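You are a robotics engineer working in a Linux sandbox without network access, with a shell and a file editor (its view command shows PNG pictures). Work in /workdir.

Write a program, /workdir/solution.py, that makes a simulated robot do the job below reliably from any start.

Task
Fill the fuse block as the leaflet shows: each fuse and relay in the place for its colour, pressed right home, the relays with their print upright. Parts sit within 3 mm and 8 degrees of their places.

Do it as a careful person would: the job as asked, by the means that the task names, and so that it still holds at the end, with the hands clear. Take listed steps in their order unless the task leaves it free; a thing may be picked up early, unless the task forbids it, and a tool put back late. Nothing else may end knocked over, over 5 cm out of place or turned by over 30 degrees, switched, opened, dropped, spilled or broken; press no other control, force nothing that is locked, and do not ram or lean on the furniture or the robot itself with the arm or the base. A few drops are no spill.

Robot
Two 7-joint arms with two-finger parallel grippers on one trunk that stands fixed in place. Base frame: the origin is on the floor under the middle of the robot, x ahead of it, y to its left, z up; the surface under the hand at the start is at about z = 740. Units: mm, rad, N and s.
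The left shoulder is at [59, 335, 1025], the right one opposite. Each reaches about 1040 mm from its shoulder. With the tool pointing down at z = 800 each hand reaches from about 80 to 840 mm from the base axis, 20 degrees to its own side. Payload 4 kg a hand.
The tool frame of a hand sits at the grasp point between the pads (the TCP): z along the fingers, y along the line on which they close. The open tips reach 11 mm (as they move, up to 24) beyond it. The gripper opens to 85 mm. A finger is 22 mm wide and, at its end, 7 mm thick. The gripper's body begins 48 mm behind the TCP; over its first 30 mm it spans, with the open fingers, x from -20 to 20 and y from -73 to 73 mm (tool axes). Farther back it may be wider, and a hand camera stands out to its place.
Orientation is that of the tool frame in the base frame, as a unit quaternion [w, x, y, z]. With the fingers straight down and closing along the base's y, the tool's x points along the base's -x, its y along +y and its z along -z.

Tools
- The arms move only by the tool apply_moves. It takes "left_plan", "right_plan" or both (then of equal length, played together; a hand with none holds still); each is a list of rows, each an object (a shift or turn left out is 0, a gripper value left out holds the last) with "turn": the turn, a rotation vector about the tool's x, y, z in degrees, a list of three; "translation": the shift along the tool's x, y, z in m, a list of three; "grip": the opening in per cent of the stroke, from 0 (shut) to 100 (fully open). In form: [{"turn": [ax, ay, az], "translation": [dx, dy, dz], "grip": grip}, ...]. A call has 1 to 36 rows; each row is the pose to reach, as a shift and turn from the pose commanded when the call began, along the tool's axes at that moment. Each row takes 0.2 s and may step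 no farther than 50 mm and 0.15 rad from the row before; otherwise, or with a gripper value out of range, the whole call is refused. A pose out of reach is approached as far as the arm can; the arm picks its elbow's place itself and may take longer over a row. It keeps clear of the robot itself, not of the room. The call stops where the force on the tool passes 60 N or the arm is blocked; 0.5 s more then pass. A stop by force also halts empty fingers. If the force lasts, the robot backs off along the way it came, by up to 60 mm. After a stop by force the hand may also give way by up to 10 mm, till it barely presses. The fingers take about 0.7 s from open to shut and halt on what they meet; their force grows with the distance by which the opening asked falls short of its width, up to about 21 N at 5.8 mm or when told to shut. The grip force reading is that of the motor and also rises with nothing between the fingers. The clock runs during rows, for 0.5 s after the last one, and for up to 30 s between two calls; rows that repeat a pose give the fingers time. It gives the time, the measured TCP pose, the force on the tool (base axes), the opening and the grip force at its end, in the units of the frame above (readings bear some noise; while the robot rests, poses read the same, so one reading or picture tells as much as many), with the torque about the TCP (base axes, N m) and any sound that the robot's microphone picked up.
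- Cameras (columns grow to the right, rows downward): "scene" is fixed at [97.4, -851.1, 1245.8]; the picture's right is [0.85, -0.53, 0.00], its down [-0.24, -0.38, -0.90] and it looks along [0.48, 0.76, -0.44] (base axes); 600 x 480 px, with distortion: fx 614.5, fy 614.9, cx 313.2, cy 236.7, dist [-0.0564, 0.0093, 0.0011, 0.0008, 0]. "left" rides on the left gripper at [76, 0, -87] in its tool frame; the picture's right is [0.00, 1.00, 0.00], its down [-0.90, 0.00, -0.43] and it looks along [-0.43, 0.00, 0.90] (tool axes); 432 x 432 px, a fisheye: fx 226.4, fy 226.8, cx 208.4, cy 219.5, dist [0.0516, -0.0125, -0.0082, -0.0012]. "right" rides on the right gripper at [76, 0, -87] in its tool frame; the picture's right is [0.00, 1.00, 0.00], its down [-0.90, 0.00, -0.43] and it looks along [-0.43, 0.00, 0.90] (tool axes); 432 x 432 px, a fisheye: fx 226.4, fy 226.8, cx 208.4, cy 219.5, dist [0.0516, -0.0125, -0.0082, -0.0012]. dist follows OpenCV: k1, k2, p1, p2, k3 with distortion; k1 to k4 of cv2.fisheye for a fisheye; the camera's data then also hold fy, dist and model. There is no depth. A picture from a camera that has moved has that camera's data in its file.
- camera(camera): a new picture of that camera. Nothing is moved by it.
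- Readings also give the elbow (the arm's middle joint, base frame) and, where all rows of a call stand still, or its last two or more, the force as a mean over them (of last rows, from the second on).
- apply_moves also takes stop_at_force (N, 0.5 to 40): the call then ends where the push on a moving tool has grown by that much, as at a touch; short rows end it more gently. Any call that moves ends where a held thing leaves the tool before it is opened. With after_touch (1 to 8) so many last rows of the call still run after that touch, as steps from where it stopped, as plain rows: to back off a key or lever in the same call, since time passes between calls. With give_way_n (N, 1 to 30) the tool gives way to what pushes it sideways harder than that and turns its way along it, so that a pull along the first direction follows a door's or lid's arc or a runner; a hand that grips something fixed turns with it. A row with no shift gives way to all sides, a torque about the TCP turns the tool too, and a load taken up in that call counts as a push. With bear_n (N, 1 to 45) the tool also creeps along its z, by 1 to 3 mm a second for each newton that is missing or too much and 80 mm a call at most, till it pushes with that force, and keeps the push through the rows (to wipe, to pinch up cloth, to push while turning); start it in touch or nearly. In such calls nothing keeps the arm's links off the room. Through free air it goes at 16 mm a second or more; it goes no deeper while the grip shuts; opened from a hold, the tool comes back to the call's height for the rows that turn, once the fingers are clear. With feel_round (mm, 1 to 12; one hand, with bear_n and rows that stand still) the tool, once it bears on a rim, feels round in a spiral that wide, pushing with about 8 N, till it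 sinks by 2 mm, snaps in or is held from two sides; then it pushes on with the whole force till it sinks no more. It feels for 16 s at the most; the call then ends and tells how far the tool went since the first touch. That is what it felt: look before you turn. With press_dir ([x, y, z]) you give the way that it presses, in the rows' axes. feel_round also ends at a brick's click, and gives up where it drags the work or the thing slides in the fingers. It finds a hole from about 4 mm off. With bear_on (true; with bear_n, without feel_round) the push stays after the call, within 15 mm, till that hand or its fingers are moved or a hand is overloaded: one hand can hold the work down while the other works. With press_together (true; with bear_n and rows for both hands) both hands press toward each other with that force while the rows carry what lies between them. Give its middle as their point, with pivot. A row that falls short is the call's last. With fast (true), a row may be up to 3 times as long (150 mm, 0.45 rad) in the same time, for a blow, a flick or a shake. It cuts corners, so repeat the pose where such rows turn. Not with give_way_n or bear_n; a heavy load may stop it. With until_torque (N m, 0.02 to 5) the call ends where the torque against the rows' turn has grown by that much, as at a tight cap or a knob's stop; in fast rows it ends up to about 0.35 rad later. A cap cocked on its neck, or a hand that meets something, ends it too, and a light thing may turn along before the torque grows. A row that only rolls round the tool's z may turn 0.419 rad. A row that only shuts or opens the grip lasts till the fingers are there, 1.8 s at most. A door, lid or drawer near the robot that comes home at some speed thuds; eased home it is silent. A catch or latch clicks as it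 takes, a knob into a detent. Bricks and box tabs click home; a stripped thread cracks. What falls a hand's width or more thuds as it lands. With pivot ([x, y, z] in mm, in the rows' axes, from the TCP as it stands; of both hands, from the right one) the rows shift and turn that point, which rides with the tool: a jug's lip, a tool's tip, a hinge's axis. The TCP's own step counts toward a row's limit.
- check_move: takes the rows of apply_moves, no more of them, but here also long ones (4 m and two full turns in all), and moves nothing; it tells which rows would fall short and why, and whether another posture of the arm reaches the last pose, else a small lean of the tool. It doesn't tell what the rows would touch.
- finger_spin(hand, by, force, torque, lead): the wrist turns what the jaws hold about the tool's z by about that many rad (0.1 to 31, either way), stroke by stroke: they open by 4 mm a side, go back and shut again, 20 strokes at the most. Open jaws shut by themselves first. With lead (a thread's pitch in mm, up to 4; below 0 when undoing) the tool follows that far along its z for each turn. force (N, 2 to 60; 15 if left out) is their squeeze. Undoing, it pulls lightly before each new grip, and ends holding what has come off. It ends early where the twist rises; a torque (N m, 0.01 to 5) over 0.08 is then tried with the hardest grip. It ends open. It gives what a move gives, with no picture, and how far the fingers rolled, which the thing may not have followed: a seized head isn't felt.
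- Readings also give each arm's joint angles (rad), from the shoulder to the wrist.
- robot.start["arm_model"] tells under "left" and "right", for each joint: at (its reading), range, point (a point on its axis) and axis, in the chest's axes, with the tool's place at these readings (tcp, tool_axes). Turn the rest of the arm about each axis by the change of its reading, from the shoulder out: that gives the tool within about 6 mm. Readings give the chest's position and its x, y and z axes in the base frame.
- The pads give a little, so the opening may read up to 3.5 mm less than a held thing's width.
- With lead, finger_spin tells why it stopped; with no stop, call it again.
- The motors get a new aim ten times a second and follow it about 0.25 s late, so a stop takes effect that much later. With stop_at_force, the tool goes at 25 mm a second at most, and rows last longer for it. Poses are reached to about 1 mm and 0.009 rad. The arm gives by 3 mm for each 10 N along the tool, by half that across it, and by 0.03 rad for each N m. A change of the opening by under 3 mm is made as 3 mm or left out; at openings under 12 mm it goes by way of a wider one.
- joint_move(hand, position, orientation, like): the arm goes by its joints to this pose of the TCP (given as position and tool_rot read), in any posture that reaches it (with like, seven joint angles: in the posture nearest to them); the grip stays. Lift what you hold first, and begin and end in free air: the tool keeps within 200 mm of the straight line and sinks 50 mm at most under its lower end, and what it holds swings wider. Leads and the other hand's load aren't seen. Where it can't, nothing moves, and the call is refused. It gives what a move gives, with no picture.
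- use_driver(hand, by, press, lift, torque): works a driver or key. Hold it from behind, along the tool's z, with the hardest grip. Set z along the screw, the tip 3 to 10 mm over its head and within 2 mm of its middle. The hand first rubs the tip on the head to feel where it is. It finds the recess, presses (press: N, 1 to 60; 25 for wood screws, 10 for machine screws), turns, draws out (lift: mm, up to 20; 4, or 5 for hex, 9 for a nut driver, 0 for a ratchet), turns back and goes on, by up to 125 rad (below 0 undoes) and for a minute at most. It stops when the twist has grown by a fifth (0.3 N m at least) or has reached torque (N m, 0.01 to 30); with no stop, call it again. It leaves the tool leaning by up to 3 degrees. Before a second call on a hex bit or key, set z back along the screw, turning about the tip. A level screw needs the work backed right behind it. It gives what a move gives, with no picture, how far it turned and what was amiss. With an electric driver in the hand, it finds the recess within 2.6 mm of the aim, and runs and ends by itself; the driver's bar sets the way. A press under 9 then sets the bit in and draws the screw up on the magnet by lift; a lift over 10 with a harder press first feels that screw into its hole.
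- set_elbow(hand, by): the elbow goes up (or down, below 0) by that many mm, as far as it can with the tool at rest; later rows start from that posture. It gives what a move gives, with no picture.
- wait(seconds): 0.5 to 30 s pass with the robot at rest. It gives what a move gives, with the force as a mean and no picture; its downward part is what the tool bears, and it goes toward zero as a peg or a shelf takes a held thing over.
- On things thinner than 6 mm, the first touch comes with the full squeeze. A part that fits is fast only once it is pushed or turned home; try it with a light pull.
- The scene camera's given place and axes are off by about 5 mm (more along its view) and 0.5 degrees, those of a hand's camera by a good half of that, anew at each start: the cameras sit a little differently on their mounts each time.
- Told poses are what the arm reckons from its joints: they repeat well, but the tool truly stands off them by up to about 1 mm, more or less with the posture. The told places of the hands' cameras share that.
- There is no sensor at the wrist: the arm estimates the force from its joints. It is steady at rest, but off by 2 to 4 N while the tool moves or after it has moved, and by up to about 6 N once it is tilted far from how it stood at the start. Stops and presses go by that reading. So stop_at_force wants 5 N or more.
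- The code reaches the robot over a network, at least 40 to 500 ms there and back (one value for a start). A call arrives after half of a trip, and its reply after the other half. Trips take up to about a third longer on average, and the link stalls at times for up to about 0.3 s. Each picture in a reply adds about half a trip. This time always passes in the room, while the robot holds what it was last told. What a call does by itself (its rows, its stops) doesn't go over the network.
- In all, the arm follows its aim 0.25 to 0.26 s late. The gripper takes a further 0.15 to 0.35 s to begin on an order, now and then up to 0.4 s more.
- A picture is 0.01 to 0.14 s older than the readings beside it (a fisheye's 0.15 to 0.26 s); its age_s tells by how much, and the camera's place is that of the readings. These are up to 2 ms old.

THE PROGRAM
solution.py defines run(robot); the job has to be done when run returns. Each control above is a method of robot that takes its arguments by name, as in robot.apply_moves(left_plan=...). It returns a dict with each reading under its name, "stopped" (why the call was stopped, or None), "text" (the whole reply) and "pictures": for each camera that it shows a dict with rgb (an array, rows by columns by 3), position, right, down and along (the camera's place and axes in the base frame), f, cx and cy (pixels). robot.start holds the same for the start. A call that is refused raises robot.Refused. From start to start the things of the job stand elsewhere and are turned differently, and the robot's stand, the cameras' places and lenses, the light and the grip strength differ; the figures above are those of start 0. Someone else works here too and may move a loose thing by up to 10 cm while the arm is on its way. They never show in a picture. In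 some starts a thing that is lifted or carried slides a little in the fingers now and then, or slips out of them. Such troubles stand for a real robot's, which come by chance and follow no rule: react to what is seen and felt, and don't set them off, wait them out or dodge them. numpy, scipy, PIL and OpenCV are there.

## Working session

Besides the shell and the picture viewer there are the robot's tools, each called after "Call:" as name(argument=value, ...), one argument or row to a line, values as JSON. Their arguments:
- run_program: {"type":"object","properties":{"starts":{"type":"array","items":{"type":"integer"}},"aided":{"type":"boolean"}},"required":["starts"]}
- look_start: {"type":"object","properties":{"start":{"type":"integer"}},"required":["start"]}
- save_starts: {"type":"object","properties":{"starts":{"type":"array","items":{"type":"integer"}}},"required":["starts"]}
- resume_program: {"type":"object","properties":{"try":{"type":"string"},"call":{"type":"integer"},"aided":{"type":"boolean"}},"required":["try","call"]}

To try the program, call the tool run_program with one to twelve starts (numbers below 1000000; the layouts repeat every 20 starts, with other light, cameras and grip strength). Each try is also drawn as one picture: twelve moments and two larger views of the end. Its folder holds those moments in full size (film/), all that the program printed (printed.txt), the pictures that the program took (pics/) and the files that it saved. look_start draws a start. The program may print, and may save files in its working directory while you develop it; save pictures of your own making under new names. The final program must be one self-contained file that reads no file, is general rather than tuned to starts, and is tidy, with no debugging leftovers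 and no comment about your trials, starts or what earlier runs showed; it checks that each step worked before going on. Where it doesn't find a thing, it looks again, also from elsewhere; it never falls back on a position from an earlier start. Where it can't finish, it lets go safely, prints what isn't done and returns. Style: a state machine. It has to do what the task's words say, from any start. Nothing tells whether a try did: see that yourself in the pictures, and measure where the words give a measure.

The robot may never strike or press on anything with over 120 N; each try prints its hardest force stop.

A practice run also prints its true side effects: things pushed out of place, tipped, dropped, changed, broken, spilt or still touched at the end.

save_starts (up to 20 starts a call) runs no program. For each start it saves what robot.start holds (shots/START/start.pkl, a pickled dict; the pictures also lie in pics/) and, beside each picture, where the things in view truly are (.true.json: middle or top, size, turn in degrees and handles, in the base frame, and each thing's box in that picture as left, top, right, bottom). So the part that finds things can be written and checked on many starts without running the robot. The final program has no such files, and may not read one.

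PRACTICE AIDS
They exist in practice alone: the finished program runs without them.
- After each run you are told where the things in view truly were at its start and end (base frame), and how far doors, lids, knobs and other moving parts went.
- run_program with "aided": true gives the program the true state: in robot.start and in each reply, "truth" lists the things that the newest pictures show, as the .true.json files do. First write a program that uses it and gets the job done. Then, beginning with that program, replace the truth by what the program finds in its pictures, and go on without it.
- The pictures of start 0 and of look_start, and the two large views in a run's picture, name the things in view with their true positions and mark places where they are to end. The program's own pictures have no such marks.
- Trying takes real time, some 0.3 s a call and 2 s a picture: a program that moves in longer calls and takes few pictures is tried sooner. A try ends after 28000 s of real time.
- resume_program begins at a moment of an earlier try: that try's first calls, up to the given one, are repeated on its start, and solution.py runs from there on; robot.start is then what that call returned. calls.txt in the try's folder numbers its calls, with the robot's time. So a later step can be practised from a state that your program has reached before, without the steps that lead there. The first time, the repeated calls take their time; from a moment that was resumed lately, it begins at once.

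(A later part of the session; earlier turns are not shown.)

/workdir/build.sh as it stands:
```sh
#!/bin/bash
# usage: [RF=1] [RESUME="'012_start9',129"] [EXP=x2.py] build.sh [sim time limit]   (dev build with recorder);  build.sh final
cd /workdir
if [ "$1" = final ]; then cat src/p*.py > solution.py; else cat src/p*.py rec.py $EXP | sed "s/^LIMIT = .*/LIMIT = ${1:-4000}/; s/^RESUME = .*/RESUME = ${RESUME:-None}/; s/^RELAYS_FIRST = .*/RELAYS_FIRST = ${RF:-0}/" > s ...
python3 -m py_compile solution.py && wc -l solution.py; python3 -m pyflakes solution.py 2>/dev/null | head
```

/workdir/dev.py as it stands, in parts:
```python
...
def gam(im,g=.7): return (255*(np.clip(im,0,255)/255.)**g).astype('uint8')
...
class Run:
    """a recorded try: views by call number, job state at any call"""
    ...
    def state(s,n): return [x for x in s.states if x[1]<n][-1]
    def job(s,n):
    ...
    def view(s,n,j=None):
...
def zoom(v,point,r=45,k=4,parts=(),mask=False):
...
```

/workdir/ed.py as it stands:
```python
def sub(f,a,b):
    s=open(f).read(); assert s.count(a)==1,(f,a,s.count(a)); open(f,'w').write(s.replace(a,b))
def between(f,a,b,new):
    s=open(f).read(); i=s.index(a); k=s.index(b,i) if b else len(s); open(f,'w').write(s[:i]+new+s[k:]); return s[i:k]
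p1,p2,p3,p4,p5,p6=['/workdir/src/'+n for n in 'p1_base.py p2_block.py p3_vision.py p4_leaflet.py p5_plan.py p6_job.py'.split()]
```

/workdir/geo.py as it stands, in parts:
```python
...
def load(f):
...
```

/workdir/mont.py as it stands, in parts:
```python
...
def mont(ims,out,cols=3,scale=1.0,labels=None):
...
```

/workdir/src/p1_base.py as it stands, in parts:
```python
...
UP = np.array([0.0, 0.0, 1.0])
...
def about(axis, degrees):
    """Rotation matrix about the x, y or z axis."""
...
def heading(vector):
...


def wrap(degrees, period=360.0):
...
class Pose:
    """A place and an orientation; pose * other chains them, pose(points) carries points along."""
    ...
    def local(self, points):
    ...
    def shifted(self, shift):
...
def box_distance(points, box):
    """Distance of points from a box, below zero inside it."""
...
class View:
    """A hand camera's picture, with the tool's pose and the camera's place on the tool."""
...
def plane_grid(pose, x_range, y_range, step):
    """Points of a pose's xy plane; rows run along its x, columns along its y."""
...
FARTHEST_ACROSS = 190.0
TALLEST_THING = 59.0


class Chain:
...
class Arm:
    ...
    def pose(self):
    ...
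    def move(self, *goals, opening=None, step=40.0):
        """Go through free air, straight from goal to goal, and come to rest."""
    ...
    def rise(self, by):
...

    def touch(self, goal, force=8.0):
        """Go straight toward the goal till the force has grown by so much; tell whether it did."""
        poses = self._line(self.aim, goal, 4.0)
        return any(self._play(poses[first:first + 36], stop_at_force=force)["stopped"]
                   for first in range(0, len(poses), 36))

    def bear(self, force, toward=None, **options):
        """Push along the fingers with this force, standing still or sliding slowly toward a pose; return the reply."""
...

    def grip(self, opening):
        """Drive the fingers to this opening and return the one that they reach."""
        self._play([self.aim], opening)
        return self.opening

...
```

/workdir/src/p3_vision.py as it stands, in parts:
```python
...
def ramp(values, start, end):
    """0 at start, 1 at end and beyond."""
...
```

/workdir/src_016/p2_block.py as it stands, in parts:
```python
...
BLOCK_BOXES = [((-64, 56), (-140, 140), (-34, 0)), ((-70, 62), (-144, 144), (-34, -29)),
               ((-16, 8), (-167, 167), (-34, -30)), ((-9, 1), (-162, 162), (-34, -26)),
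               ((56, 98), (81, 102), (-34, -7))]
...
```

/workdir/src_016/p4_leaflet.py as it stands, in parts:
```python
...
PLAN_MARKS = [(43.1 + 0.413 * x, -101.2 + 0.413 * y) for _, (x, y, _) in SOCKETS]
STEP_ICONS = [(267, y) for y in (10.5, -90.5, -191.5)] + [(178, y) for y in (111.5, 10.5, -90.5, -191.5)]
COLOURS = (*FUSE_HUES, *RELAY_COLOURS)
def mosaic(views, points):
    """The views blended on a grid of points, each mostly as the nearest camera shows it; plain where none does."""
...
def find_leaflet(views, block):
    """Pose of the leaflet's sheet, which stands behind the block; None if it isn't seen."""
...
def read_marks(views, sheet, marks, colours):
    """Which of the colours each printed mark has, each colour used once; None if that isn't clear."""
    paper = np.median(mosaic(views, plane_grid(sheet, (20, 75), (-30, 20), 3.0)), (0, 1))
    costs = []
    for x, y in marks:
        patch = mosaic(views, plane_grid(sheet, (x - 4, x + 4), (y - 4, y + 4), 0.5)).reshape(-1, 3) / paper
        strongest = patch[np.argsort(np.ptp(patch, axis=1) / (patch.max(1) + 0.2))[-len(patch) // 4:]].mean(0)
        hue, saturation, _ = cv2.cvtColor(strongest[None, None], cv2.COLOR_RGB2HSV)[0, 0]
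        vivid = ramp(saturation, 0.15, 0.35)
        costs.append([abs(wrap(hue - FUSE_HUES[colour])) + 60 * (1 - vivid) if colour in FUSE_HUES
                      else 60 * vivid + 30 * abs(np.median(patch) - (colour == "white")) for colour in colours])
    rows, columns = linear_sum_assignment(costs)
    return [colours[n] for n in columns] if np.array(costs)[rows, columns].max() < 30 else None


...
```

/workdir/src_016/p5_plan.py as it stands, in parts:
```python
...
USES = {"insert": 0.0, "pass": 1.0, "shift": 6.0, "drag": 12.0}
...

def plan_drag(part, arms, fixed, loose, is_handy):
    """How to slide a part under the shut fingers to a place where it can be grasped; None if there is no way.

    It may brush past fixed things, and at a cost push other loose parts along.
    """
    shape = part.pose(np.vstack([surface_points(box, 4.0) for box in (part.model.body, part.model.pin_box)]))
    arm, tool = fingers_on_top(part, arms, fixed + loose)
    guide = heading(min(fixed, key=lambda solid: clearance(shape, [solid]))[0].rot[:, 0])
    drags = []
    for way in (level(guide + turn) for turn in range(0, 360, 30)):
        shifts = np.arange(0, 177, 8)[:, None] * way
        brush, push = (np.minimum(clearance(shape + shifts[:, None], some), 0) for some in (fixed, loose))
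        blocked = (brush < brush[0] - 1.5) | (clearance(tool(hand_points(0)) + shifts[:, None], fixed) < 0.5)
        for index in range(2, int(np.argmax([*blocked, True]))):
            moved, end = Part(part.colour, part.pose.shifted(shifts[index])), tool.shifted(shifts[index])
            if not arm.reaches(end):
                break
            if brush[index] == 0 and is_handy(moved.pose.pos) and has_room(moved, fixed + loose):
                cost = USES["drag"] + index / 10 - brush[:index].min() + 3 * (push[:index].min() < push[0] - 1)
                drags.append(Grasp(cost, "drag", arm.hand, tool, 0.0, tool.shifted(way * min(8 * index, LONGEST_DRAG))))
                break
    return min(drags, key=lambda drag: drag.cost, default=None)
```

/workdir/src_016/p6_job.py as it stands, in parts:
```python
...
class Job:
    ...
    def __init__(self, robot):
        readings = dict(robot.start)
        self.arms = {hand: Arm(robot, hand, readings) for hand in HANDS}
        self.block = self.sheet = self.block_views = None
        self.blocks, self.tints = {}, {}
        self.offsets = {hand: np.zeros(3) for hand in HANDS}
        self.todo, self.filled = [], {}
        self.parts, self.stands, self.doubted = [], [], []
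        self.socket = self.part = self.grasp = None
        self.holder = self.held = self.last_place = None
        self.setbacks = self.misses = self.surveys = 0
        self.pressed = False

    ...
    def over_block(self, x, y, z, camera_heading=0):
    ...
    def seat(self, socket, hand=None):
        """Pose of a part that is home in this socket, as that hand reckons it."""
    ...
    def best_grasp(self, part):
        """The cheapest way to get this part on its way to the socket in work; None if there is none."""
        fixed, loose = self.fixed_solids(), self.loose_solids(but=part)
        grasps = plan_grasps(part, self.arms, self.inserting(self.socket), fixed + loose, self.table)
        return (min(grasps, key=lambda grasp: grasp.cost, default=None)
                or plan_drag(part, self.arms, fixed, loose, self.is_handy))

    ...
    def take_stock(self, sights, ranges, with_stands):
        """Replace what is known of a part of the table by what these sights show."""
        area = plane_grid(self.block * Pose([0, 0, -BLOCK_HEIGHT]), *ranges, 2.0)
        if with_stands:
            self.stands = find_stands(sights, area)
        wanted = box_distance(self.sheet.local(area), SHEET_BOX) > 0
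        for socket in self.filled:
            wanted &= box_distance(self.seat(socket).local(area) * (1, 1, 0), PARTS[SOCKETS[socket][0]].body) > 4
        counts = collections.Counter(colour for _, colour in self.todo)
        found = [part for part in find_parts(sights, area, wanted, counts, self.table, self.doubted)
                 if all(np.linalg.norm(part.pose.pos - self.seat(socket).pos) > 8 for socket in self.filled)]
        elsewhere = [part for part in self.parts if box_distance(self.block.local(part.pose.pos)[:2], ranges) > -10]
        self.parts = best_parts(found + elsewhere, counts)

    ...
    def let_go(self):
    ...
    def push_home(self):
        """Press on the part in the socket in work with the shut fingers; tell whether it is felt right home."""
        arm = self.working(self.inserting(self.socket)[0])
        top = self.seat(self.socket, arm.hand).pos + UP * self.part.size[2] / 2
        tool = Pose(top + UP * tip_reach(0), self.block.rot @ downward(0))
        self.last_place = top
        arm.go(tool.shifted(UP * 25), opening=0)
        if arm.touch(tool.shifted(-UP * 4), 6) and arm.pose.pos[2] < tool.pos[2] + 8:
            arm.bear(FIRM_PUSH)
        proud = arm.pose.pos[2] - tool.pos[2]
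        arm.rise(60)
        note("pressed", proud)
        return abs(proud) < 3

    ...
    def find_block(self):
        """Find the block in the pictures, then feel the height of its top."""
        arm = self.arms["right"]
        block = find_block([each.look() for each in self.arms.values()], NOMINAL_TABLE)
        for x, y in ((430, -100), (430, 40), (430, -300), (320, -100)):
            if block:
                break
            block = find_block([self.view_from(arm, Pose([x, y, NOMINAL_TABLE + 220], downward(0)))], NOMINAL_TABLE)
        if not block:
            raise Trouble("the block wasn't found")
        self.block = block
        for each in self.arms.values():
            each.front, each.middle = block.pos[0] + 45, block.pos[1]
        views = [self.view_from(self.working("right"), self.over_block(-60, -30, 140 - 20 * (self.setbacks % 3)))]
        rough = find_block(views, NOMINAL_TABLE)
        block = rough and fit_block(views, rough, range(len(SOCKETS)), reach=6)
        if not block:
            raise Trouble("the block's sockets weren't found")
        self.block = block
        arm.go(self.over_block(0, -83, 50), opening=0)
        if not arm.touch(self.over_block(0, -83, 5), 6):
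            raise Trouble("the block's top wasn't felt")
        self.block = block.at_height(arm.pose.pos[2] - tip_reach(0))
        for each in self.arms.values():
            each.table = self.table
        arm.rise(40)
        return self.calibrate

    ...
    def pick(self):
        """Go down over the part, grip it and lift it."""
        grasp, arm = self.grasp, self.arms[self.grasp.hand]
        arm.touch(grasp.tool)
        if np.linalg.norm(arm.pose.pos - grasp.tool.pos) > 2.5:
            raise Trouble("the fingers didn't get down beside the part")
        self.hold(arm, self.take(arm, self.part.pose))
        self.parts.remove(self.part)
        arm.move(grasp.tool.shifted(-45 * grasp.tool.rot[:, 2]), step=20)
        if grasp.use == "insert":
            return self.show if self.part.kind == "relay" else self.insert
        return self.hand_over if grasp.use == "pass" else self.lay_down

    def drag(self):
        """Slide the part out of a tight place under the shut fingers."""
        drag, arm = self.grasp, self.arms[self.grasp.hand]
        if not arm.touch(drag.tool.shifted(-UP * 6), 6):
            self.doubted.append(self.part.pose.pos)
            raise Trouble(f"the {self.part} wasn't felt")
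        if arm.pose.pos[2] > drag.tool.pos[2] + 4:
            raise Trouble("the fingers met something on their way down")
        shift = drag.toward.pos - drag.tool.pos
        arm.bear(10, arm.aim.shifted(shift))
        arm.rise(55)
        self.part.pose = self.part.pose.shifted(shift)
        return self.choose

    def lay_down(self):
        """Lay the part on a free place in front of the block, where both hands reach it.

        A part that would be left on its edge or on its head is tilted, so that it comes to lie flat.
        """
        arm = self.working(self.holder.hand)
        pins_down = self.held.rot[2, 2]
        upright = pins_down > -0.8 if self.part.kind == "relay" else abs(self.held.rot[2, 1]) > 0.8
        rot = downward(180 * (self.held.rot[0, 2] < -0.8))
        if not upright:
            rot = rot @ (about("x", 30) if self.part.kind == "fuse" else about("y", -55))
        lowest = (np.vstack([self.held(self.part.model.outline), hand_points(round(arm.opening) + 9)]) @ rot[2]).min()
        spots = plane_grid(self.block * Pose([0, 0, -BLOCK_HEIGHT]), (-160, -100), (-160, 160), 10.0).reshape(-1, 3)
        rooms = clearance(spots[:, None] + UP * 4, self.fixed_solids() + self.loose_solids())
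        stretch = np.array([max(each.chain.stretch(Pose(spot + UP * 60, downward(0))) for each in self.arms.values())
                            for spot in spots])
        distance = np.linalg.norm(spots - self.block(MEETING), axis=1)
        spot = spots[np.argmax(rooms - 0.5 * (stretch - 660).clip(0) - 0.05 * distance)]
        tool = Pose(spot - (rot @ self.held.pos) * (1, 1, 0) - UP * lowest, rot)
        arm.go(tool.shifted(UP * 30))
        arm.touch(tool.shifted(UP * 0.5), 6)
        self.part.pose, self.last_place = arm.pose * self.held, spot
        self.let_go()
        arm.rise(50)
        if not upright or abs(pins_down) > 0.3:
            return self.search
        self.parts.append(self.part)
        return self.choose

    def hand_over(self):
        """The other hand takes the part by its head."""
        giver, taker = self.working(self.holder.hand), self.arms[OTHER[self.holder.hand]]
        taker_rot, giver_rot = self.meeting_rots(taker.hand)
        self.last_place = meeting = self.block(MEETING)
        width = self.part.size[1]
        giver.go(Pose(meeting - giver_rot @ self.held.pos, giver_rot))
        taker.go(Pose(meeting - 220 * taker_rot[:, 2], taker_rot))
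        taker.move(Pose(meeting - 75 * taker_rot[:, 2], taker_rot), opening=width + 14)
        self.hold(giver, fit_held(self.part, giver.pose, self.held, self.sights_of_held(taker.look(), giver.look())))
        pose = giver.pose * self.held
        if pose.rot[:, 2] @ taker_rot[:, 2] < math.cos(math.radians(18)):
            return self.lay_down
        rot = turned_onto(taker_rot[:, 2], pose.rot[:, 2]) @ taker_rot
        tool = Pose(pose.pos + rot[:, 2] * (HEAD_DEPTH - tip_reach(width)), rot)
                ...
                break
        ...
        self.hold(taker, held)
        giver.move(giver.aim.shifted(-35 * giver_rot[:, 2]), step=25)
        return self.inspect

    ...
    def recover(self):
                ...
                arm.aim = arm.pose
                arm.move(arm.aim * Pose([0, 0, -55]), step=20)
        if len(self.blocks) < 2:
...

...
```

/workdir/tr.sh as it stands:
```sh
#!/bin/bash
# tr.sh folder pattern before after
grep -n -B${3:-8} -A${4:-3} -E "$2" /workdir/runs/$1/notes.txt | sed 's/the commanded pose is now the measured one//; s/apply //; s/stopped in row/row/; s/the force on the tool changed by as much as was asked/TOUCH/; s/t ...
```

View /workdir/v/t.png

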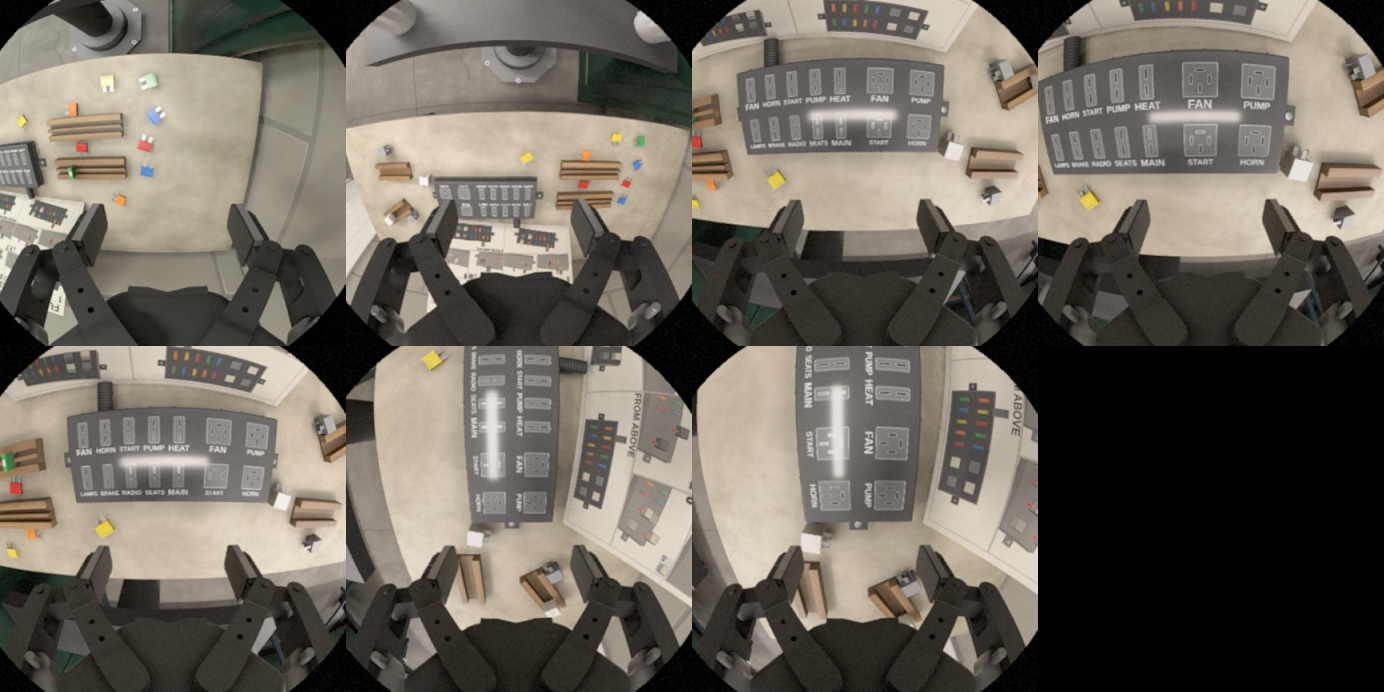

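```bash
cd /workdir; cat > t40.py <<'E'
"""touches that stopped: by state, distance left to the goal"""
from dev import *
import collections
tot=collections.Counter(); 
for f in sorted(glob.glob('runs/01[4-9]_start*/log.pkl')+glob.glob('runs/0[2-9]*_start*/log.pkl')):
    if sys.argv[1:] and not any(a in f for a in sys.argv[1:]): continue
    r=Run(os.path.dirname(f)); out=[]
    for n,(name,kw,x) in enumerate(r.log):
        if 'stop_at_force' in kw:
            st=r.state(n)[0]; tot[st]+=1
            h='left' if 'left_plan' in kw else 'right'
            if x.get('stopped'):
                tot[st,'stop']+=1
                if st!='drag' or 1: out.append(f"{st[:4]}{n}:{x[h+'_position'][2]:.1f}/{x[h+'_contact_force'][2]:.0f}")
    print(f[5:-8],' '.join(out))
print(tot)
E
python3 t40.py | cut -c1-260; python3 - <<'E'
from dev import *
r=Run('016_start14')
ims=[]
for n in r.files:
    if 183<n<190 or 194<n<198 or 212<n<217:
        j=r.job(n); v=r.view(n,j); print(n,j.part.pose.pos)
        ims.append(zoom(v,np.array([480,261,745.]),70,3))
mont(ims,'v/t.png',3,1,None)
E
```

```text
014_start0 find4:797.9/2 drag145:791.8/1 drag263:791.7/2 drag378:776.6/2
014_start19 find4:798.0/1 pres193:828.0/0 drag308:771.4/-0 drag317:771.6/1
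014_start2 find4:797.6/2 drag122:791.6/2 drag423:771.8/0
014_start3 find4:798.5/3 drag222:792.5/2
014_start4 find4:798.0/1 drag93:791.6/1 drag153:791.9/2 lay_274:776.9/2 drag428:771.6/-0 drag437:771.8/1
014_start6 find4:798.1/1 drag217:792.1/2 drag349:771.9/1
014_start7 find4:797.9/2 drag229:791.8/2
014_start8 find4:797.5/2 drag148:791.5/1
015_start1 find6:798.0/1 find32:797.8/0 drag442:771.9/6 drag603:791.9/-0 pres683:828.0/5
015_start10 find7:798.0/1 drag561:791.9/0
015_start11 find6:798.2/0 find40:797.8/-1 drag327:771.6/3 drag336:771.7/3 drag450:774.2/1 drag535:791.8/0 drag622:791.8/1
015_start13 find6:797.9/3 drag377:771.7/2 drag575:791.7/2 drag624:791.9/2
015_start15 find6:798.0/2 find32:797.7/3
015_start16 find6:798.4/2
015_start5 find8:797.9/2 find37:798.0/3 drag142:771.7/2 pres631:828.4/3
015_start9 find6:798.3/-0
016_start0 find7:797.8/1 drag161:776.2/1 drag398:771.4/2 drag407:771.5/2 drag553:791.6/2 drag671:791.7/2
016_start12 find6:798.1/5 find40:798.8/2 drag241:771.6/1 drag381:771.8/0 lay_540:774.9/2 drag640:792.0/0
016_start14 find6:797.9/5 drag130:773.2/3 drag190:775.2/4 drag217:772.9/3 drag415:771.8/5 drag463:772.1/4
016_start4 find6:798.0/2 drag254:771.8/-1 drag263:772.0/1 drag424:776.3/1 drag454:776.9/2 drag484:776.6/1 drag645:771.9/1 drag691:791.8/2 drag803:791.8/2
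016_start6 find6:798.1/3 drag181:771.8/-0 drag397:771.7/0 pres472:823.9/1 drag575:792.0/3
016_start8 find6:805.0/4 find25:797.6/2 drag274:771.4/3 drag527:791.3/2
016_start9 find6:799.8/2 chec599:819.3/2
Counter({'pick': 320, 'hand_over': 210, 'drag': 56, ('drag', 'stop'): 54, 'lay_down': 41, 'find_block': 29, ('find_block', 'stop'): 29, 'press': 4, ('press', 'stop'): 4, ('lay_down', 'stop'): 2, 'check_all': 1, ('check_all', 'stop'): 1})
184 [389.19 452.43 771.85]
186 [495.73 260.85 744.55]
188 [495.73 260.85 744.55]
195 [398.96 260.81 744.55]
197 [398.96 260.81 744.55]
213 [474.57 264.95 744.55]
215 [474.57 264.95 744.55]
```

View /workdir/v/t.png

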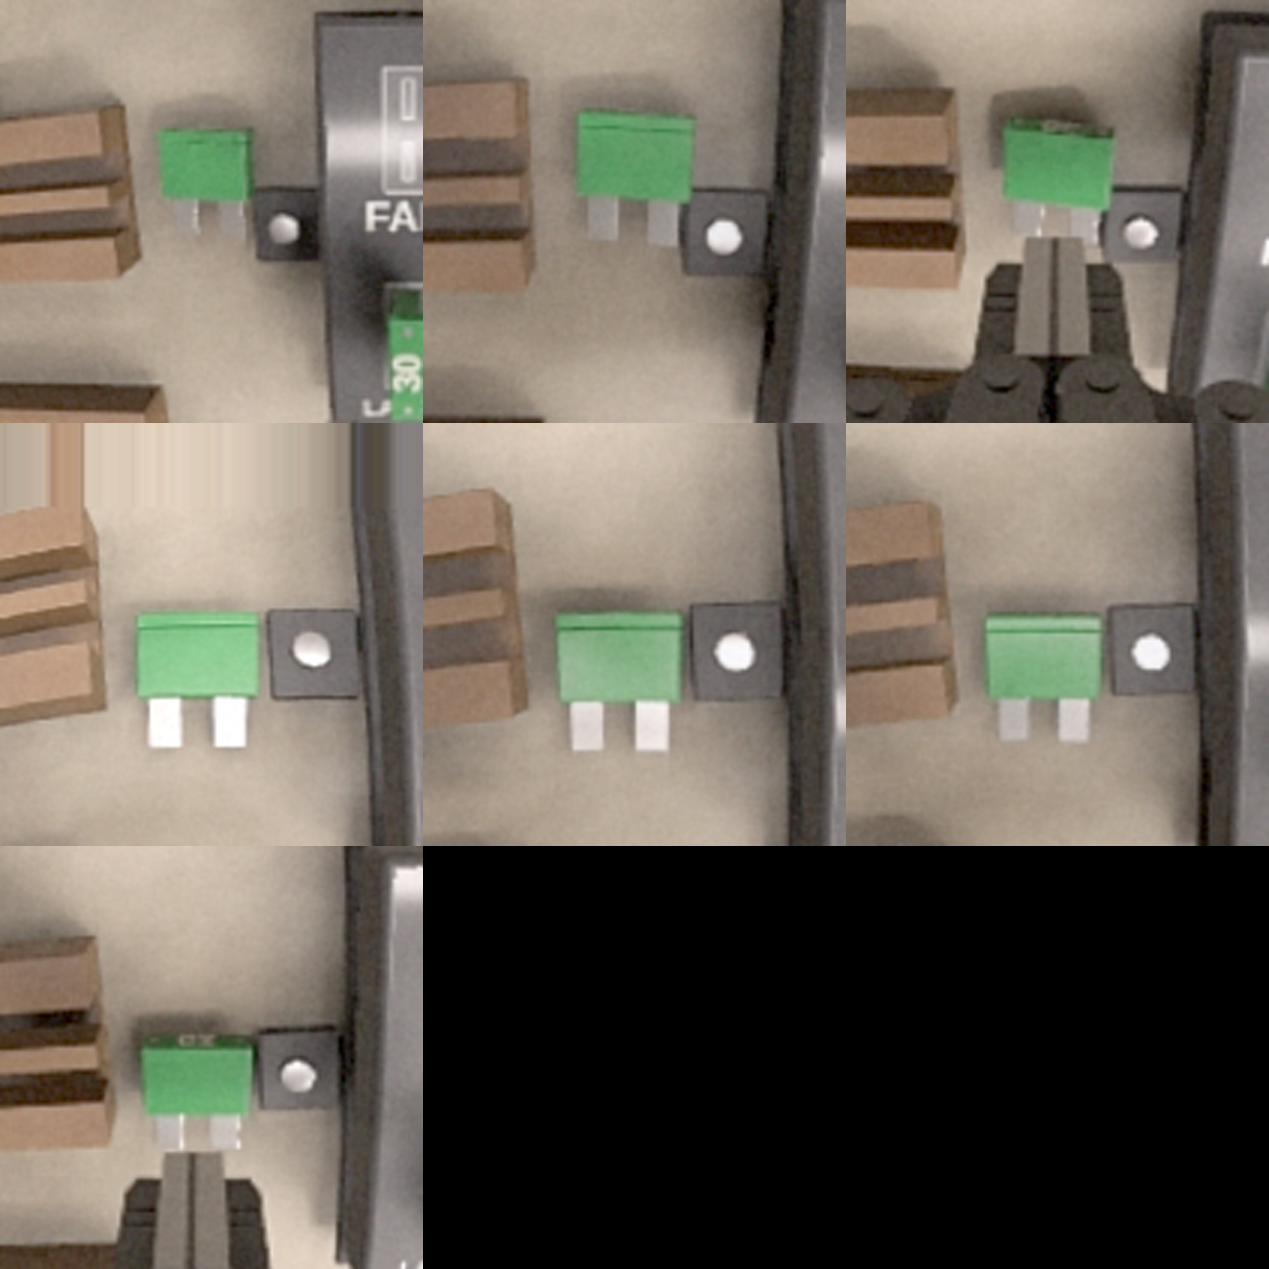

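```bash
cd /workdir; for f in runs/01[456]_start*; do [ -f $f/notes.txt ] && (echo -n "${f:5} "; grep -m1 stop_at_force $f/notes.txt | sed 's/ q \[.*\] stopped in//; s/the force on the tool changed by as much as was asked/TOUCH/; s/the commanded pose is now the measured one//' | cut -c1-170); done; grep -h -A1 'pres\|check_all' runs/016_start9/notes.txt | tail -5 | cut -c1-200; grep -h '^pressed' runs/01[456]*/notes.txt; ./tr.sh 016_start9 '\[599\]' 8 4 200
```

```text
014_start0    [4] apply r 12 stop_at_force t 18.2 p [529.1, -200.4, 797.9] F [-1.5, 0.6, 1.5] op 0.0 row 9 (right hand): TOUCH; the commanded pose now lies on the row's lin
014_start19    [4] apply r 12 stop_at_force t 19.1 p [531.5, -3.9, 798.0] F [-0.3, 1.0, 1.0] op 0.0 row 10 (right hand): TOUCH; the commanded pose now lies on the row's li
014_start2    [4] apply r 12 stop_at_force t 18.0 p [528.8, -101.9, 797.6] F [-2.2, 1.1, 1.7] op 0.0 row 9 (right hand): TOUCH; the commanded pose now lies on the row's lin
014_start3    [4] apply r 12 stop_at_force t 18.1 p [528.2, -149.8, 798.5] F [-1.5, 1.3, 2.9] op 0.0 row 9 (right hand): TOUCH; the commanded pose now lies on the row's lin
014_start4    [4] apply r 12 stop_at_force t 18.1 p [580.6, -202.9, 798.0] F [0.5, -0.3, 1.4] op 0.0 row 9 (right hand): TOUCH; the commanded pose now lies on the row's lin
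014_start6    [4] apply r 12 stop_at_force t 19.6 p [480.6, -98.4, 798.1] F [0.0, -0.3, 1.3] op 0.0 row 9 (right hand): TOUCH; the commanded pose now lies on the row's lin
014_start7    [4] apply r 12 stop_at_force t 17.9 p [576.2, -51.4, 797.9] F [0.6, 0.8, 1.9] op 0.0 row 9 (right hand): TOUCH; the commanded pose now lies on the row's lin
014_start8    [4] apply r 12 stop_at_force t 18.0 p [576.3, -203.6, 797.5] F [-1.8, -0.3, 1.7] op 0.0 row 9 (right hand): TOUCH; the commanded pose now lies on the row's lin
015_start1    [6] apply r 12 stop_at_force t 16.1 p [531.0, -99.2, 798.0] F [0.1, 0.7, 1.2] op 0.0 row 9 (right hand): TOUCH; the commanded pose now lies on the row's lin
015_start10    [7] apply r 12 stop_at_force t 20.9 p [574.2, -153.0, 798.0] F [-1.1, 0.9, 1.0] op 0.0 row 9 (right hand): TOUCH; the commanded pose now lies on the row's lin
015_start11    [6] apply r 12 stop_at_force t 18.1 p [528.6, -105.5, 798.2] F [-2.5, -0.7, 0.5] op 0.0 row 9 (right hand): TOUCH; the commanded pose now lies on the row's lin
015_start13    [6] apply r 12 stop_at_force t 20.1 p [582.1, -8.2, 797.9] F [0.1, 0.9, 2.8] op 0.0 row 9 (right hand): TOUCH; the commanded pose now lies on the row's lin
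015_start15    [6] apply r 12 stop_at_force t 20.0 p [477.2, -57.8, 798.0] F [0.0, 2.3, 2.1] op 0.0 row 10 (right hand): TOUCH; the commanded pose now lies on the row's li
015_start16    [6] apply r 12 stop_at_force t 18.2 p [583.9, -149.5, 798.4] F [-0.3, 0.6, 2.5] op 0.0 row 9 (right hand): TOUCH; the commanded pose now lies on the row's lin
015_start5    [8] apply r 12 stop_at_force t 34.1 p [478.3, -102.6, 797.9] F [0.2, 1.1, 2.0] op 0.0 row 9 (right hand): TOUCH; the commanded pose now lies on the row's lin
015_start9    [6] apply r 12 stop_at_force t 16.7 p [631.3, -52.2, 798.3] F [0.4, -0.2, -0.2] op 0.0 row 9 (right hand): TOUCH; the commanded pose now lies on the row's lin
016_start0    [7] apply r 12 stop_at_force t 21.8 p [530.0, -200.3, 797.8] F [-1.0, -0.5, 1.2] op 0.0 row 9 (right hand): TOUCH; the commanded pose now lies on the row's lin
016_start12    [6] apply r 12 stop_at_force t 19.5 p [582.6, -204.1, 798.1] F [1.5, -1.4, 5.4] op 0.0 row 9 (right hand): TOUCH; the commanded pose now lies on the row's lin
016_start14    [6] apply r 12 stop_at_force t 19.8 p [482.5, -1.7, 797.9] F [0.7, -1.3, 5.1] op 0.0 row 9 (right hand): TOUCH; the commanded pose now lies on the row's lin
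016_start4    [6] apply r 12 stop_at_force t 19.6 p [580.9, -203.0, 798.0] F [0.7, -0.8, 1.6] op 0.0 row 9 (right hand): TOUCH; the commanded pose now lies on the row's lin
016_start6    [6] apply r 12 stop_at_force t 22.1 p [480.3, -97.8, 798.1] F [-0.4, -0.7, 2.8] op 0.0 row 9 (right hand): TOUCH; the commanded pose now lies on the row's lin
016_start8    [6] apply r 12 stop_at_force t 19.5 p [577.1, -204.5, 805.0] F [-0.7, -1.6, 4.2] op 0.0 row 10 (right hand): TOUCH; the commanded pose now lies on the row's li
016_start9    [6] apply r 12 stop_at_force t 19.9 p [631.8, -53.3, 799.8] F [-1.0, 0.4, 1.7] op 0.0 row 9 (right hand): TOUCH; the commanded pose now lies on the row's lin
check_all t1279.3 n587 white s5 at [600.  -25.5 788.7] pins [  0.   0. -10.] sc 1.62
   [588] joint l 0 t 1289.3 p [558.7, 117.7, 861.4] F [-0.1, -1.2, 1.0] op 36.8 q [0.41, 0.72, 0.01, 1.42, -0.01, 1.0, -0.39] 
--
pressed -2.199999999999932
seated 9 1.49
pressed 0.599999999999909
pressed 1.6000000000000227
pressed 4.7999999999999545
pressed 0.39999999999997726
pressed -2.199999999999932
726-seated 8 1.65
727-seated 2 0.79
728-seated 0 1.05
729-seated 10 1.32
730-seated 7 1.39
731-seated 3 0.71
732-   [597] r 11 t 1306.7 p [500.2, -379.8, 886.5] F [0.9, 0.3, 0.0] op 85.1 q [-0.11, 0.49, 0.01, 1.76, -0.01, 0.89, 0.12] 
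733-   [598] l 12 t 1309.9 p [599.6, 55.2, 845.6] F [-0.8, 0.4, -1.4] op 0.0 q [0.48, 0.88, 0.02, 1.15, -0.02, 1.12, -0.46] 
734:   [599] l 8 stop_at_force t 1312.6 p [599.8, 55.0, 819.3] F [-1.2, -1.1, 2.3] op 0.0 q [0.48, 0.91, 0.02, 1.17, -0.02, 1.06, -0.46] row 8 (left hand): TOUCH; 
735-   [600] l 7 bear_n t 1314.8 p [599.7, 54.4, 818.6] F [-12.8, 4.6, 36.6] op 0.0 q [0.48, 0.91, 0.02, 1.18, -0.02, 1.04, -0.46] 
736-   [601] l 4 t 1316.4 p [599.9, 55.1, 854.9] F [-0.1, 0.1, -0.5] op 0.0 q [0.48, 0.87, 0.02, 1.14, -0.02, 1.14, -0.46] 
737-   [602] l 2 t 1317.6 p [599.7, 55.1, 879.4] F [-0.1, 0.2, -0.2] op 0.0 q [0.48, 0.84, 0.02, 1.11, -0.02, 1.19, -0.46] 
738-pressed -2.199999999999932
```

```bash
cd /workdir; python3 - <<'E'
from dev import *
r=Run('016_start12')
ims=[]
for a,b in ((17,33),(51,59)):
    j=r.job(a+1)
    V=[r.view(n,j) for n in r.files if a-10<n<=b]
    print(len(V))
    for k in (8,12)[:1+(len(V)>8)]:
        sheet=find_leaflet(V[2:k],j.block); print(sheet and (j.block.local(sheet.pos),heading(sheet.rot[:,1])))
        if sheet is None: continue
        print(read_marks(V[5:k],sheet,PLAN_MARKS,2*COLOURS), read_marks(V[5:k],sheet,STEP_ICONS,COLOURS))
        im=mosaic(V[5:k],plane_grid(sheet,(0,310),(-214,214),0.7)).astype('uint8').copy()
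        for x,y in PLAN_MARKS+STEP_ICONS: cv2.rectangle(im,(int((y+210)/.7),int((x-4)/.7)),(int((y+218)/.7),int((x+4)/.7)),(255,0,255),1)
        ims.append(gam(im[::-1,::-1]))
mont(ims,'v/t.png',2,1,None)
E
```

```text
12
(array([113.76, -21.22, -34.  ]), 91.29217974444937)
['green', 'blue', 'yellow', 'orange', 'red', 'white', 'grey', 'orange', 'yellow', 'red', 'green', 'blue', 'grey', 'white'] None
(array([113.84, -21.24, -34.  ]), 91.2438634994814)
['green', 'blue', 'yellow', 'orange', 'red', 'white', 'grey', 'orange', 'yellow', 'red', 'green', 'blue', 'grey', 'white'] None
8
(array([113.72, -21.06, -34.  ]), 91.03294984927385)
['green', 'blue', 'yellow', 'orange', 'red', 'white', 'grey', 'orange', 'yellow', 'red', 'green', 'blue', 'grey', 'white'] ['yellow', 'green', 'orange', 'red', 'blue', 'grey', 'white']
```

View /workdir/v/t.png

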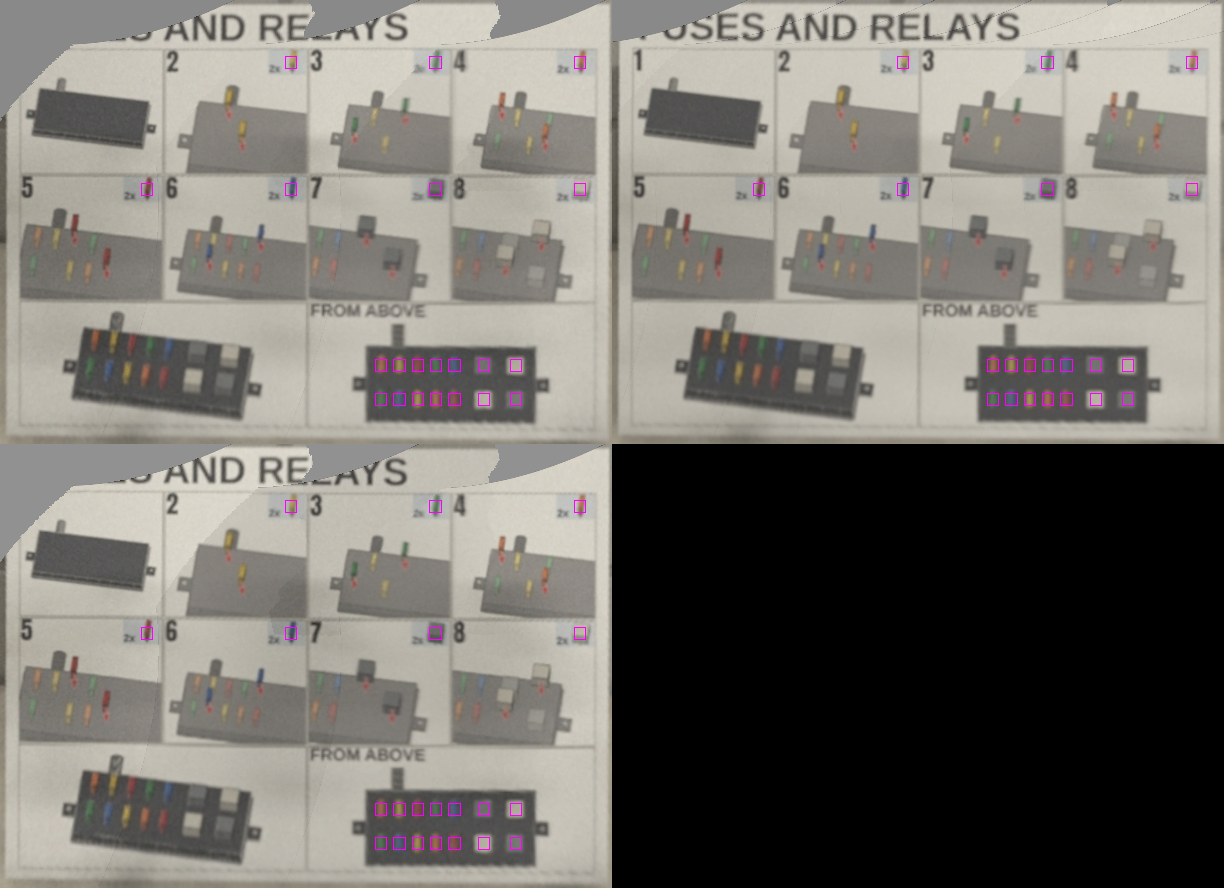

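```bash
cd /workdir; export OMP_NUM_THREADS=1 OPENBLAS_NUM_THREADS=1; cat > t41.py <<'E'
"""leaflet marks: hue, saturation per mark over the recorded runs"""
from dev import *
D=[]
for f in sorted(glob.glob('runs/01[4-9]_start*/log.pkl')):
    r=Run(os.path.dirname(f)); st=[(n,name) for name,n,_ in r.states]
    for i,(a,name) in enumerate(st[:-1]):
        if name!='read_leaflet': continue
        j=r.job(a+1); V=[r.view(n,j) for n in r.files if a-10<n<=st[i+1][0]][:8]
        sheet=find_leaflet(V[2:],j.block)
        for v in V: v.truth=None
        D.append((f[5:-8],[(v.rgb,v.clear,v.camera.pos,v.camera.rot,v.focal,v.centre,v.dist) for v in V[5:]],sheet.pos,sheet.rot))
pickle.dump(D,open('v/leaf.pkl','wb')); print(len(D))
E
timeout 500 python3 t41.py; cat > t42.py <<'E'
from dev import *
import dev
D=pickle.load(open('v/leaf.pkl','rb'))
_l=linear_sum_assignment
def l(c):
    global C; C=np.array(c); return _l(c)
dev.linear_sum_assignment=l
def margin(colours):
    r,c=_l(C); best=C[r,c].sum(); m=1e9
    for i in r:
        X=C.copy(); X[i,[k for k in range(len(colours)) if colours[k]==colours[c[i]]]]=1e4
        m=min(m,X[_l(X)].sum()-best)
    return np.round(C[r,c]).astype(int),round(m)
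for name,vs,p,R in D:
    V=[]
    for rgb,clear,cp,cr,f,c,d in vs:
        v=View.__new__(View); v.rgb,v.clear,v.camera,v.focal,v.centre,v.dist=rgb,clear,Pose(cp,cr),f,c,d; V.append(v)
    a=read_marks(V,Pose(p,R),PLAN_MARKS,2*COLOURS); ma=margin(2*COLOURS)
    b=read_marks(V,Pose(p,R),STEP_ICONS,COLOURS); mb=margin(COLOURS)
    print(name.ljust(12),a and ''.join(x[0] for x in a),ma[0].max(),ma[1],b and ''.join(x[0] for x in b),*mb)
E
python3 t42.py
```

```text
24
014_start0   gbyorwgoyrgbgw 16 23 ygorbgw [ 5 13  4  2  3 13  4] 25
014_start19  gbyorwgoyrgbgw 15 22 ygorbgw [ 5  7  4  2  2 13  4] 26
014_start2   gbyorwgoyrgbgw 16 23 ygorbgw [ 6 13  6  1  1 15  3] 25
014_start3   gbyorwgoyrgbgw 16 23 ygorbgw [ 5  6  5  0  2 14  2] 28
014_start4   gbyorwgoyrgbgw 16 25 ygorbgw [ 5  5  5  0  1 14  1] 29
014_start6   gbyorwgoyrgbgw 15 24 ygorbgw [ 4  1  5  1  2 16  2] 23
014_start7   gbyorwgoyrgbgw 14 21 ygorbgw [ 5  1  4  0  2 15  6] 19
014_start8   gbyorwgoyrgbgw 16 20 ygorbgw [ 4  0  5  1  2 13  4] 26
015_start1   gbyorwgoyrgbgw 15 21 ygorbgw [ 6 14  5  1  3 13  4] 25
015_start10  gbyorwgoyrgbgw 16 23 ygorbgw [ 5  4  4  0  3 15  2] 27
015_start11  gbyorwgoyrgbgw 16 22 None [ 6 32  6  2  2 13  2] 30
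015_start13  gbyorwgoyrgbgw 16 23 ygorbgw [ 5  3  5  0  3 13  3] 27
015_start15  gbyorwgoyrgbgw 15 19 ygorbgw [ 5  4  4  0  3 15  3] 24
015_start16  gbyorwgoyrgbgw 15 20 ygorbgw [ 4  1  5  1  1 12  6] 24
015_start5   gbyorwgoyrgbgw 16 22 ygorbgw [ 5 12  5  1  1 15  2] 27
015_start9   gbyorwgoyrgbgw 16 22 ygorbgw [ 5  8  4  0  3 17  3] 22
016_start0   gbyorwgoyrgbgw 15 23 ygorbgw [ 5  9  4  2  3 13  6] 23
016_start12  gbyorwgoyrgbgw 15 19 None [ 6 39  6  1  2 13  3] 27
016_start12  gbyorwgoyrgbgw 16 20 ygorbgw [ 5 23  6  2  1 13  1] 30
016_start14  gbyorwgoyrgbgw 15 21 ygorbgw [ 6 20  6  1  2 13  2] 31
016_start4   gbyorwgoyrgbgw 16 23 ygorbgw [ 4  3  5  0  2 13  4] 25
016_start6   gbyorwgoyrgbgw 15 22 ygorbgw [ 4 14  4  1  2 16  4] 20
016_start8   gbyorwgoyrgbgw 16 19 ygorbgw [ 4  2  5  1  1 13  5] 25
016_start9   gbyorwgoyrgbgw 16 22 ygorbgw [ 5 27  4  0  3 17  3] 21
```

```bash
cd /workdir; export OMP_NUM_THREADS=1 OPENBLAS_NUM_THREADS=1; cat > e.py <<'E'
from ed import *
sub(p4,'''    """Which of the colours each printed mark has, each colour used once; None if that isn't clear."""''','''    """Which of the colours each printed mark has, each colour used once; None if more than one mark is unclear."""''')
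sub(p4,'vivid = ramp(saturation, 0.15, 0.35)','vivid = ramp(saturation, 0.13, 0.3)')
sub(p4,'if np.array(costs)[rows, columns].max() < 30 else None','if np.sort(np.array(costs)[rows, columns])[-2] < 30 else None')
sub(p1,'''    def grip(self, opening):''','''    def rest_on(self, goal):
        """Go toward the goal till the fingers rest lightly on something; tell whether they do."""
        touched = self.touch(goal, 6)
        if touched:
            self.bear(LIGHT_PUSH)
        return touched

    def grip(self, opening):''')
sub(p1,'TALLEST_THING = 59.0\n','TALLEST_THING = 59.0\nLIGHT_PUSH = 10.0\n')
sub(p6,'if arm.touch(tool.shifted(-UP * 4), 6) and arm.pose','if arm.rest_on(tool.shifted(-UP * 4)) and arm.pose')
sub(p6,'if not arm.touch(self.over_block(0, -83, 5), 6):','if not arm.rest_on(self.over_block(0, -83, 5)):')
sub(p6,'if not arm.touch(drag.tool.shifted(-UP * 6), 6):','if not arm.rest_on(drag.tool.shifted(-UP * 6)):')
sub(p6,'''        if arm.pose.pos[2] > drag.tool.pos[2] + 4:''','''        if arm.pose.pos[2] > drag.tool.pos[2] + 7:''')
sub(p6,'''        arm.bear(10, arm.aim.shifted(shift))
''','''        self.drags.append((self.part.pose.pos, heading(shift)))
        arm.bear(LIGHT_PUSH, arm.aim.shifted(shift))
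''')
sub(p6,'self.parts, self.stands, self.doubted = [], [], []','self.parts, self.stands, self.doubted, self.drags = [], [], [], []')
sub(p6,'''        return (min(grasps, key=lambda grasp: grasp.cost, default=None)
                or plan_drag(part, self.arms, fixed, loose, self.is_handy))''','''        tried = [way for place, way in self.drags if np.linalg.norm(place - part.pose.pos) < 10]
        return (min(grasps, key=lambda grasp: grasp.cost, default=None)
                or plan_drag(part, self.arms, fixed, loose, self.is_handy, tried))''')
sub(p5,'def plan_drag(part, arms, fixed, loose, is_handy):','def plan_drag(part, arms, fixed, loose, is_handy, tried):')
sub(p5,'It may brush past fixed things, and at a cost push other loose parts along.','It may brush past fixed things, and at a cost push other loose parts along or go a way that was tried in vain.')
sub(p5,'''                cost = USES["drag"] + index / 10 - brush[:index].min() + 3 * (push[:index].min() < push[0] - 1)
''','''                cost = (USES["drag"] + index / 10 - brush[:index].min() + 3 * (push[:index].min() < push[0] - 1)
                        + 4 * sum(abs(wrap(heading(way) - other)) < 40 for other in tried))
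''')
sub(p6,'''                 if all(np.linalg.norm(part.pose.pos - self.seat(socket).pos) > 8 for socket in self.filled)]''','''                 if box_distance(self.block.local(part.pose.pos), BLOCK_BOXES[0]) > part.size.min() / 2 - 5
                 and all(np.linalg.norm(part.pose.pos - self.seat(socket).pos) > 8 for socket in self.filled)]''')
sub(p6,'about("y", -55)','about("y", 58)')
sub(p6,'about("x", 30) if self.part.kind','about("x", 35) if self.part.kind')
sub(p6,'''        self.let_go()
        arm.rise(50)
        if not upright''','''        self.let_go()
        arm.draw_back(50)
        if not upright''')
sub(p1,'''    def touch(self, goal, force=8.0):''','''    def draw_back(self, by):
        """Go back along the fingers."""
        self.move(self.aim * Pose([0, 0, -by]), step=20)

    def touch(self, goal, force=8.0):''')
sub(p6,'arm.move(arm.aim * Pose([0, 0, -55]), step=20)','arm.draw_back(55)')
sub(p6,'arm.move(grasp.tool.shifted(-45 * grasp.tool.rot[:, 2]), step=20)','arm.draw_back(45)')
sub(p6,'giver.move(giver.aim.shifted(-35 * giver_rot[:, 2]), step=25)','giver.draw_back(35)')
E
python3 e.py; python3 t42.py | cut -c1-80; grep -n "plan_drag\|self.drags" *.py src/*.py | grep -v '^solution\|^e.py'
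```

```text
014_start0   gbyorwgoyrgbgw 16 23 ygorbgw [ 5  4  4  2  3 13  4] 25
014_start19  gbyorwgoyrgbgw 15 22 ygorbgw [ 5  7  4  2  2 13  4] 26
014_start2   gbyorwgoyrgbgw 16 23 ygorbgw [ 6  2  6  1  1 15  3] 25
014_start3   gbyorwgoyrgbgw 16 23 ygorbgw [ 5  2  5  0  2 14  2] 28
014_start4   gbyorwgoyrgbgw 16 25 ygorbgw [ 5  0  5  0  1 14  1] 29
014_start6   gbyorwgoyrgbgw 15 24 ygorbgw [ 4  1  5  1  2 16  2] 23
014_start7   gbyorwgoyrgbgw 14 21 ygorbgw [ 5  1  4  0  2 15  6] 19
014_start8   gbyorwgoyrgbgw 16 20 ygorbgw [ 4  0  5  1  2 13  4] 26
015_start1   gbyorwgoyrgbgw 15 21 ygorbgw [ 6  3  5  1  3 13  4] 25
015_start10  gbyorwgoyrgbgw 16 23 ygorbgw [ 5  4  4  0  3 15  2] 27
015_start11  gbyorwgoyrgbgw 16 22 ygorbgw [ 6 19  6  2  2 13  2] 30
015_start13  gbyorwgoyrgbgw 16 23 ygorbgw [ 5  3  5  0  3 13  3] 27
015_start15  gbyorwgoyrgbgw 15 19 ygorbgw [ 5  4  4  0  3 15  3] 24
015_start16  gbyorwgoyrgbgw 15 20 ygorbgw [ 4  1  5  1  1 12  6] 24
015_start5   gbyorwgoyrgbgw 16 22 ygorbgw [ 5  1  5  1  1 15  2] 27
015_start9   gbyorwgoyrgbgw 16 22 ygorbgw [ 5  6  4  0  3 17  3] 22
016_start0   gbyorwgoyrgbgw 15 23 ygorbgw [ 5  6  4  2  3 13  6] 23
016_start12  gbyorwgoyrgbgw 15 19 ygorbgw [ 6 26  6  1  2 13  3] 27
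016_start12  gbyorwgoyrgbgw 16 20 ygorbgw [ 5  8  6  2  1 13  1] 30
016_start14  gbyorwgoyrgbgw 15 21 ygorbgw [ 6  5  6  1  2 13  2] 31
016_start4   gbyorwgoyrgbgw 16 23 ygorbgw [ 4  2  5  0  2 13  4] 25
016_start6   gbyorwgoyrgbgw 15 22 ygorbgw [ 4  3  4  1  2 16  4] 20
016_start8   gbyorwgoyrgbgw 16 19 ygorbgw [ 4  0  5  1  1 13  5] 25
016_start9   gbyorwgoyrgbgw 16 22 ygorbgw [ 5 13  4  0  3 17  3] 21
src/p5_plan.py:121:def plan_drag(part, arms, fixed, loose, is_handy, tried):
src/p6_job.py:31:        self.parts, self.stands, self.doubted, self.drags = [], [], [], []
src/p6_job.py:82:        tried = [way for place, way in self.drags if np.linalg.norm(place - part.pose.pos) < 10]
src/p6_job.py:84:                or plan_drag(part, self.arms, fixed, loose, self.is_handy, tried))
src/p6_job.py:353:        self.drags.append((self.part.pose.pos, heading(shift)))
```

```bash
cd /workdir; ./build.sh 3200; cp -r src src_017; free -m; nproc
```

```text
1910 solution.py
               total        used        free      shared  buff/cache   available
Mem:            3987         449        3223          13         578        3538
Swap:              0           0           0
2
```

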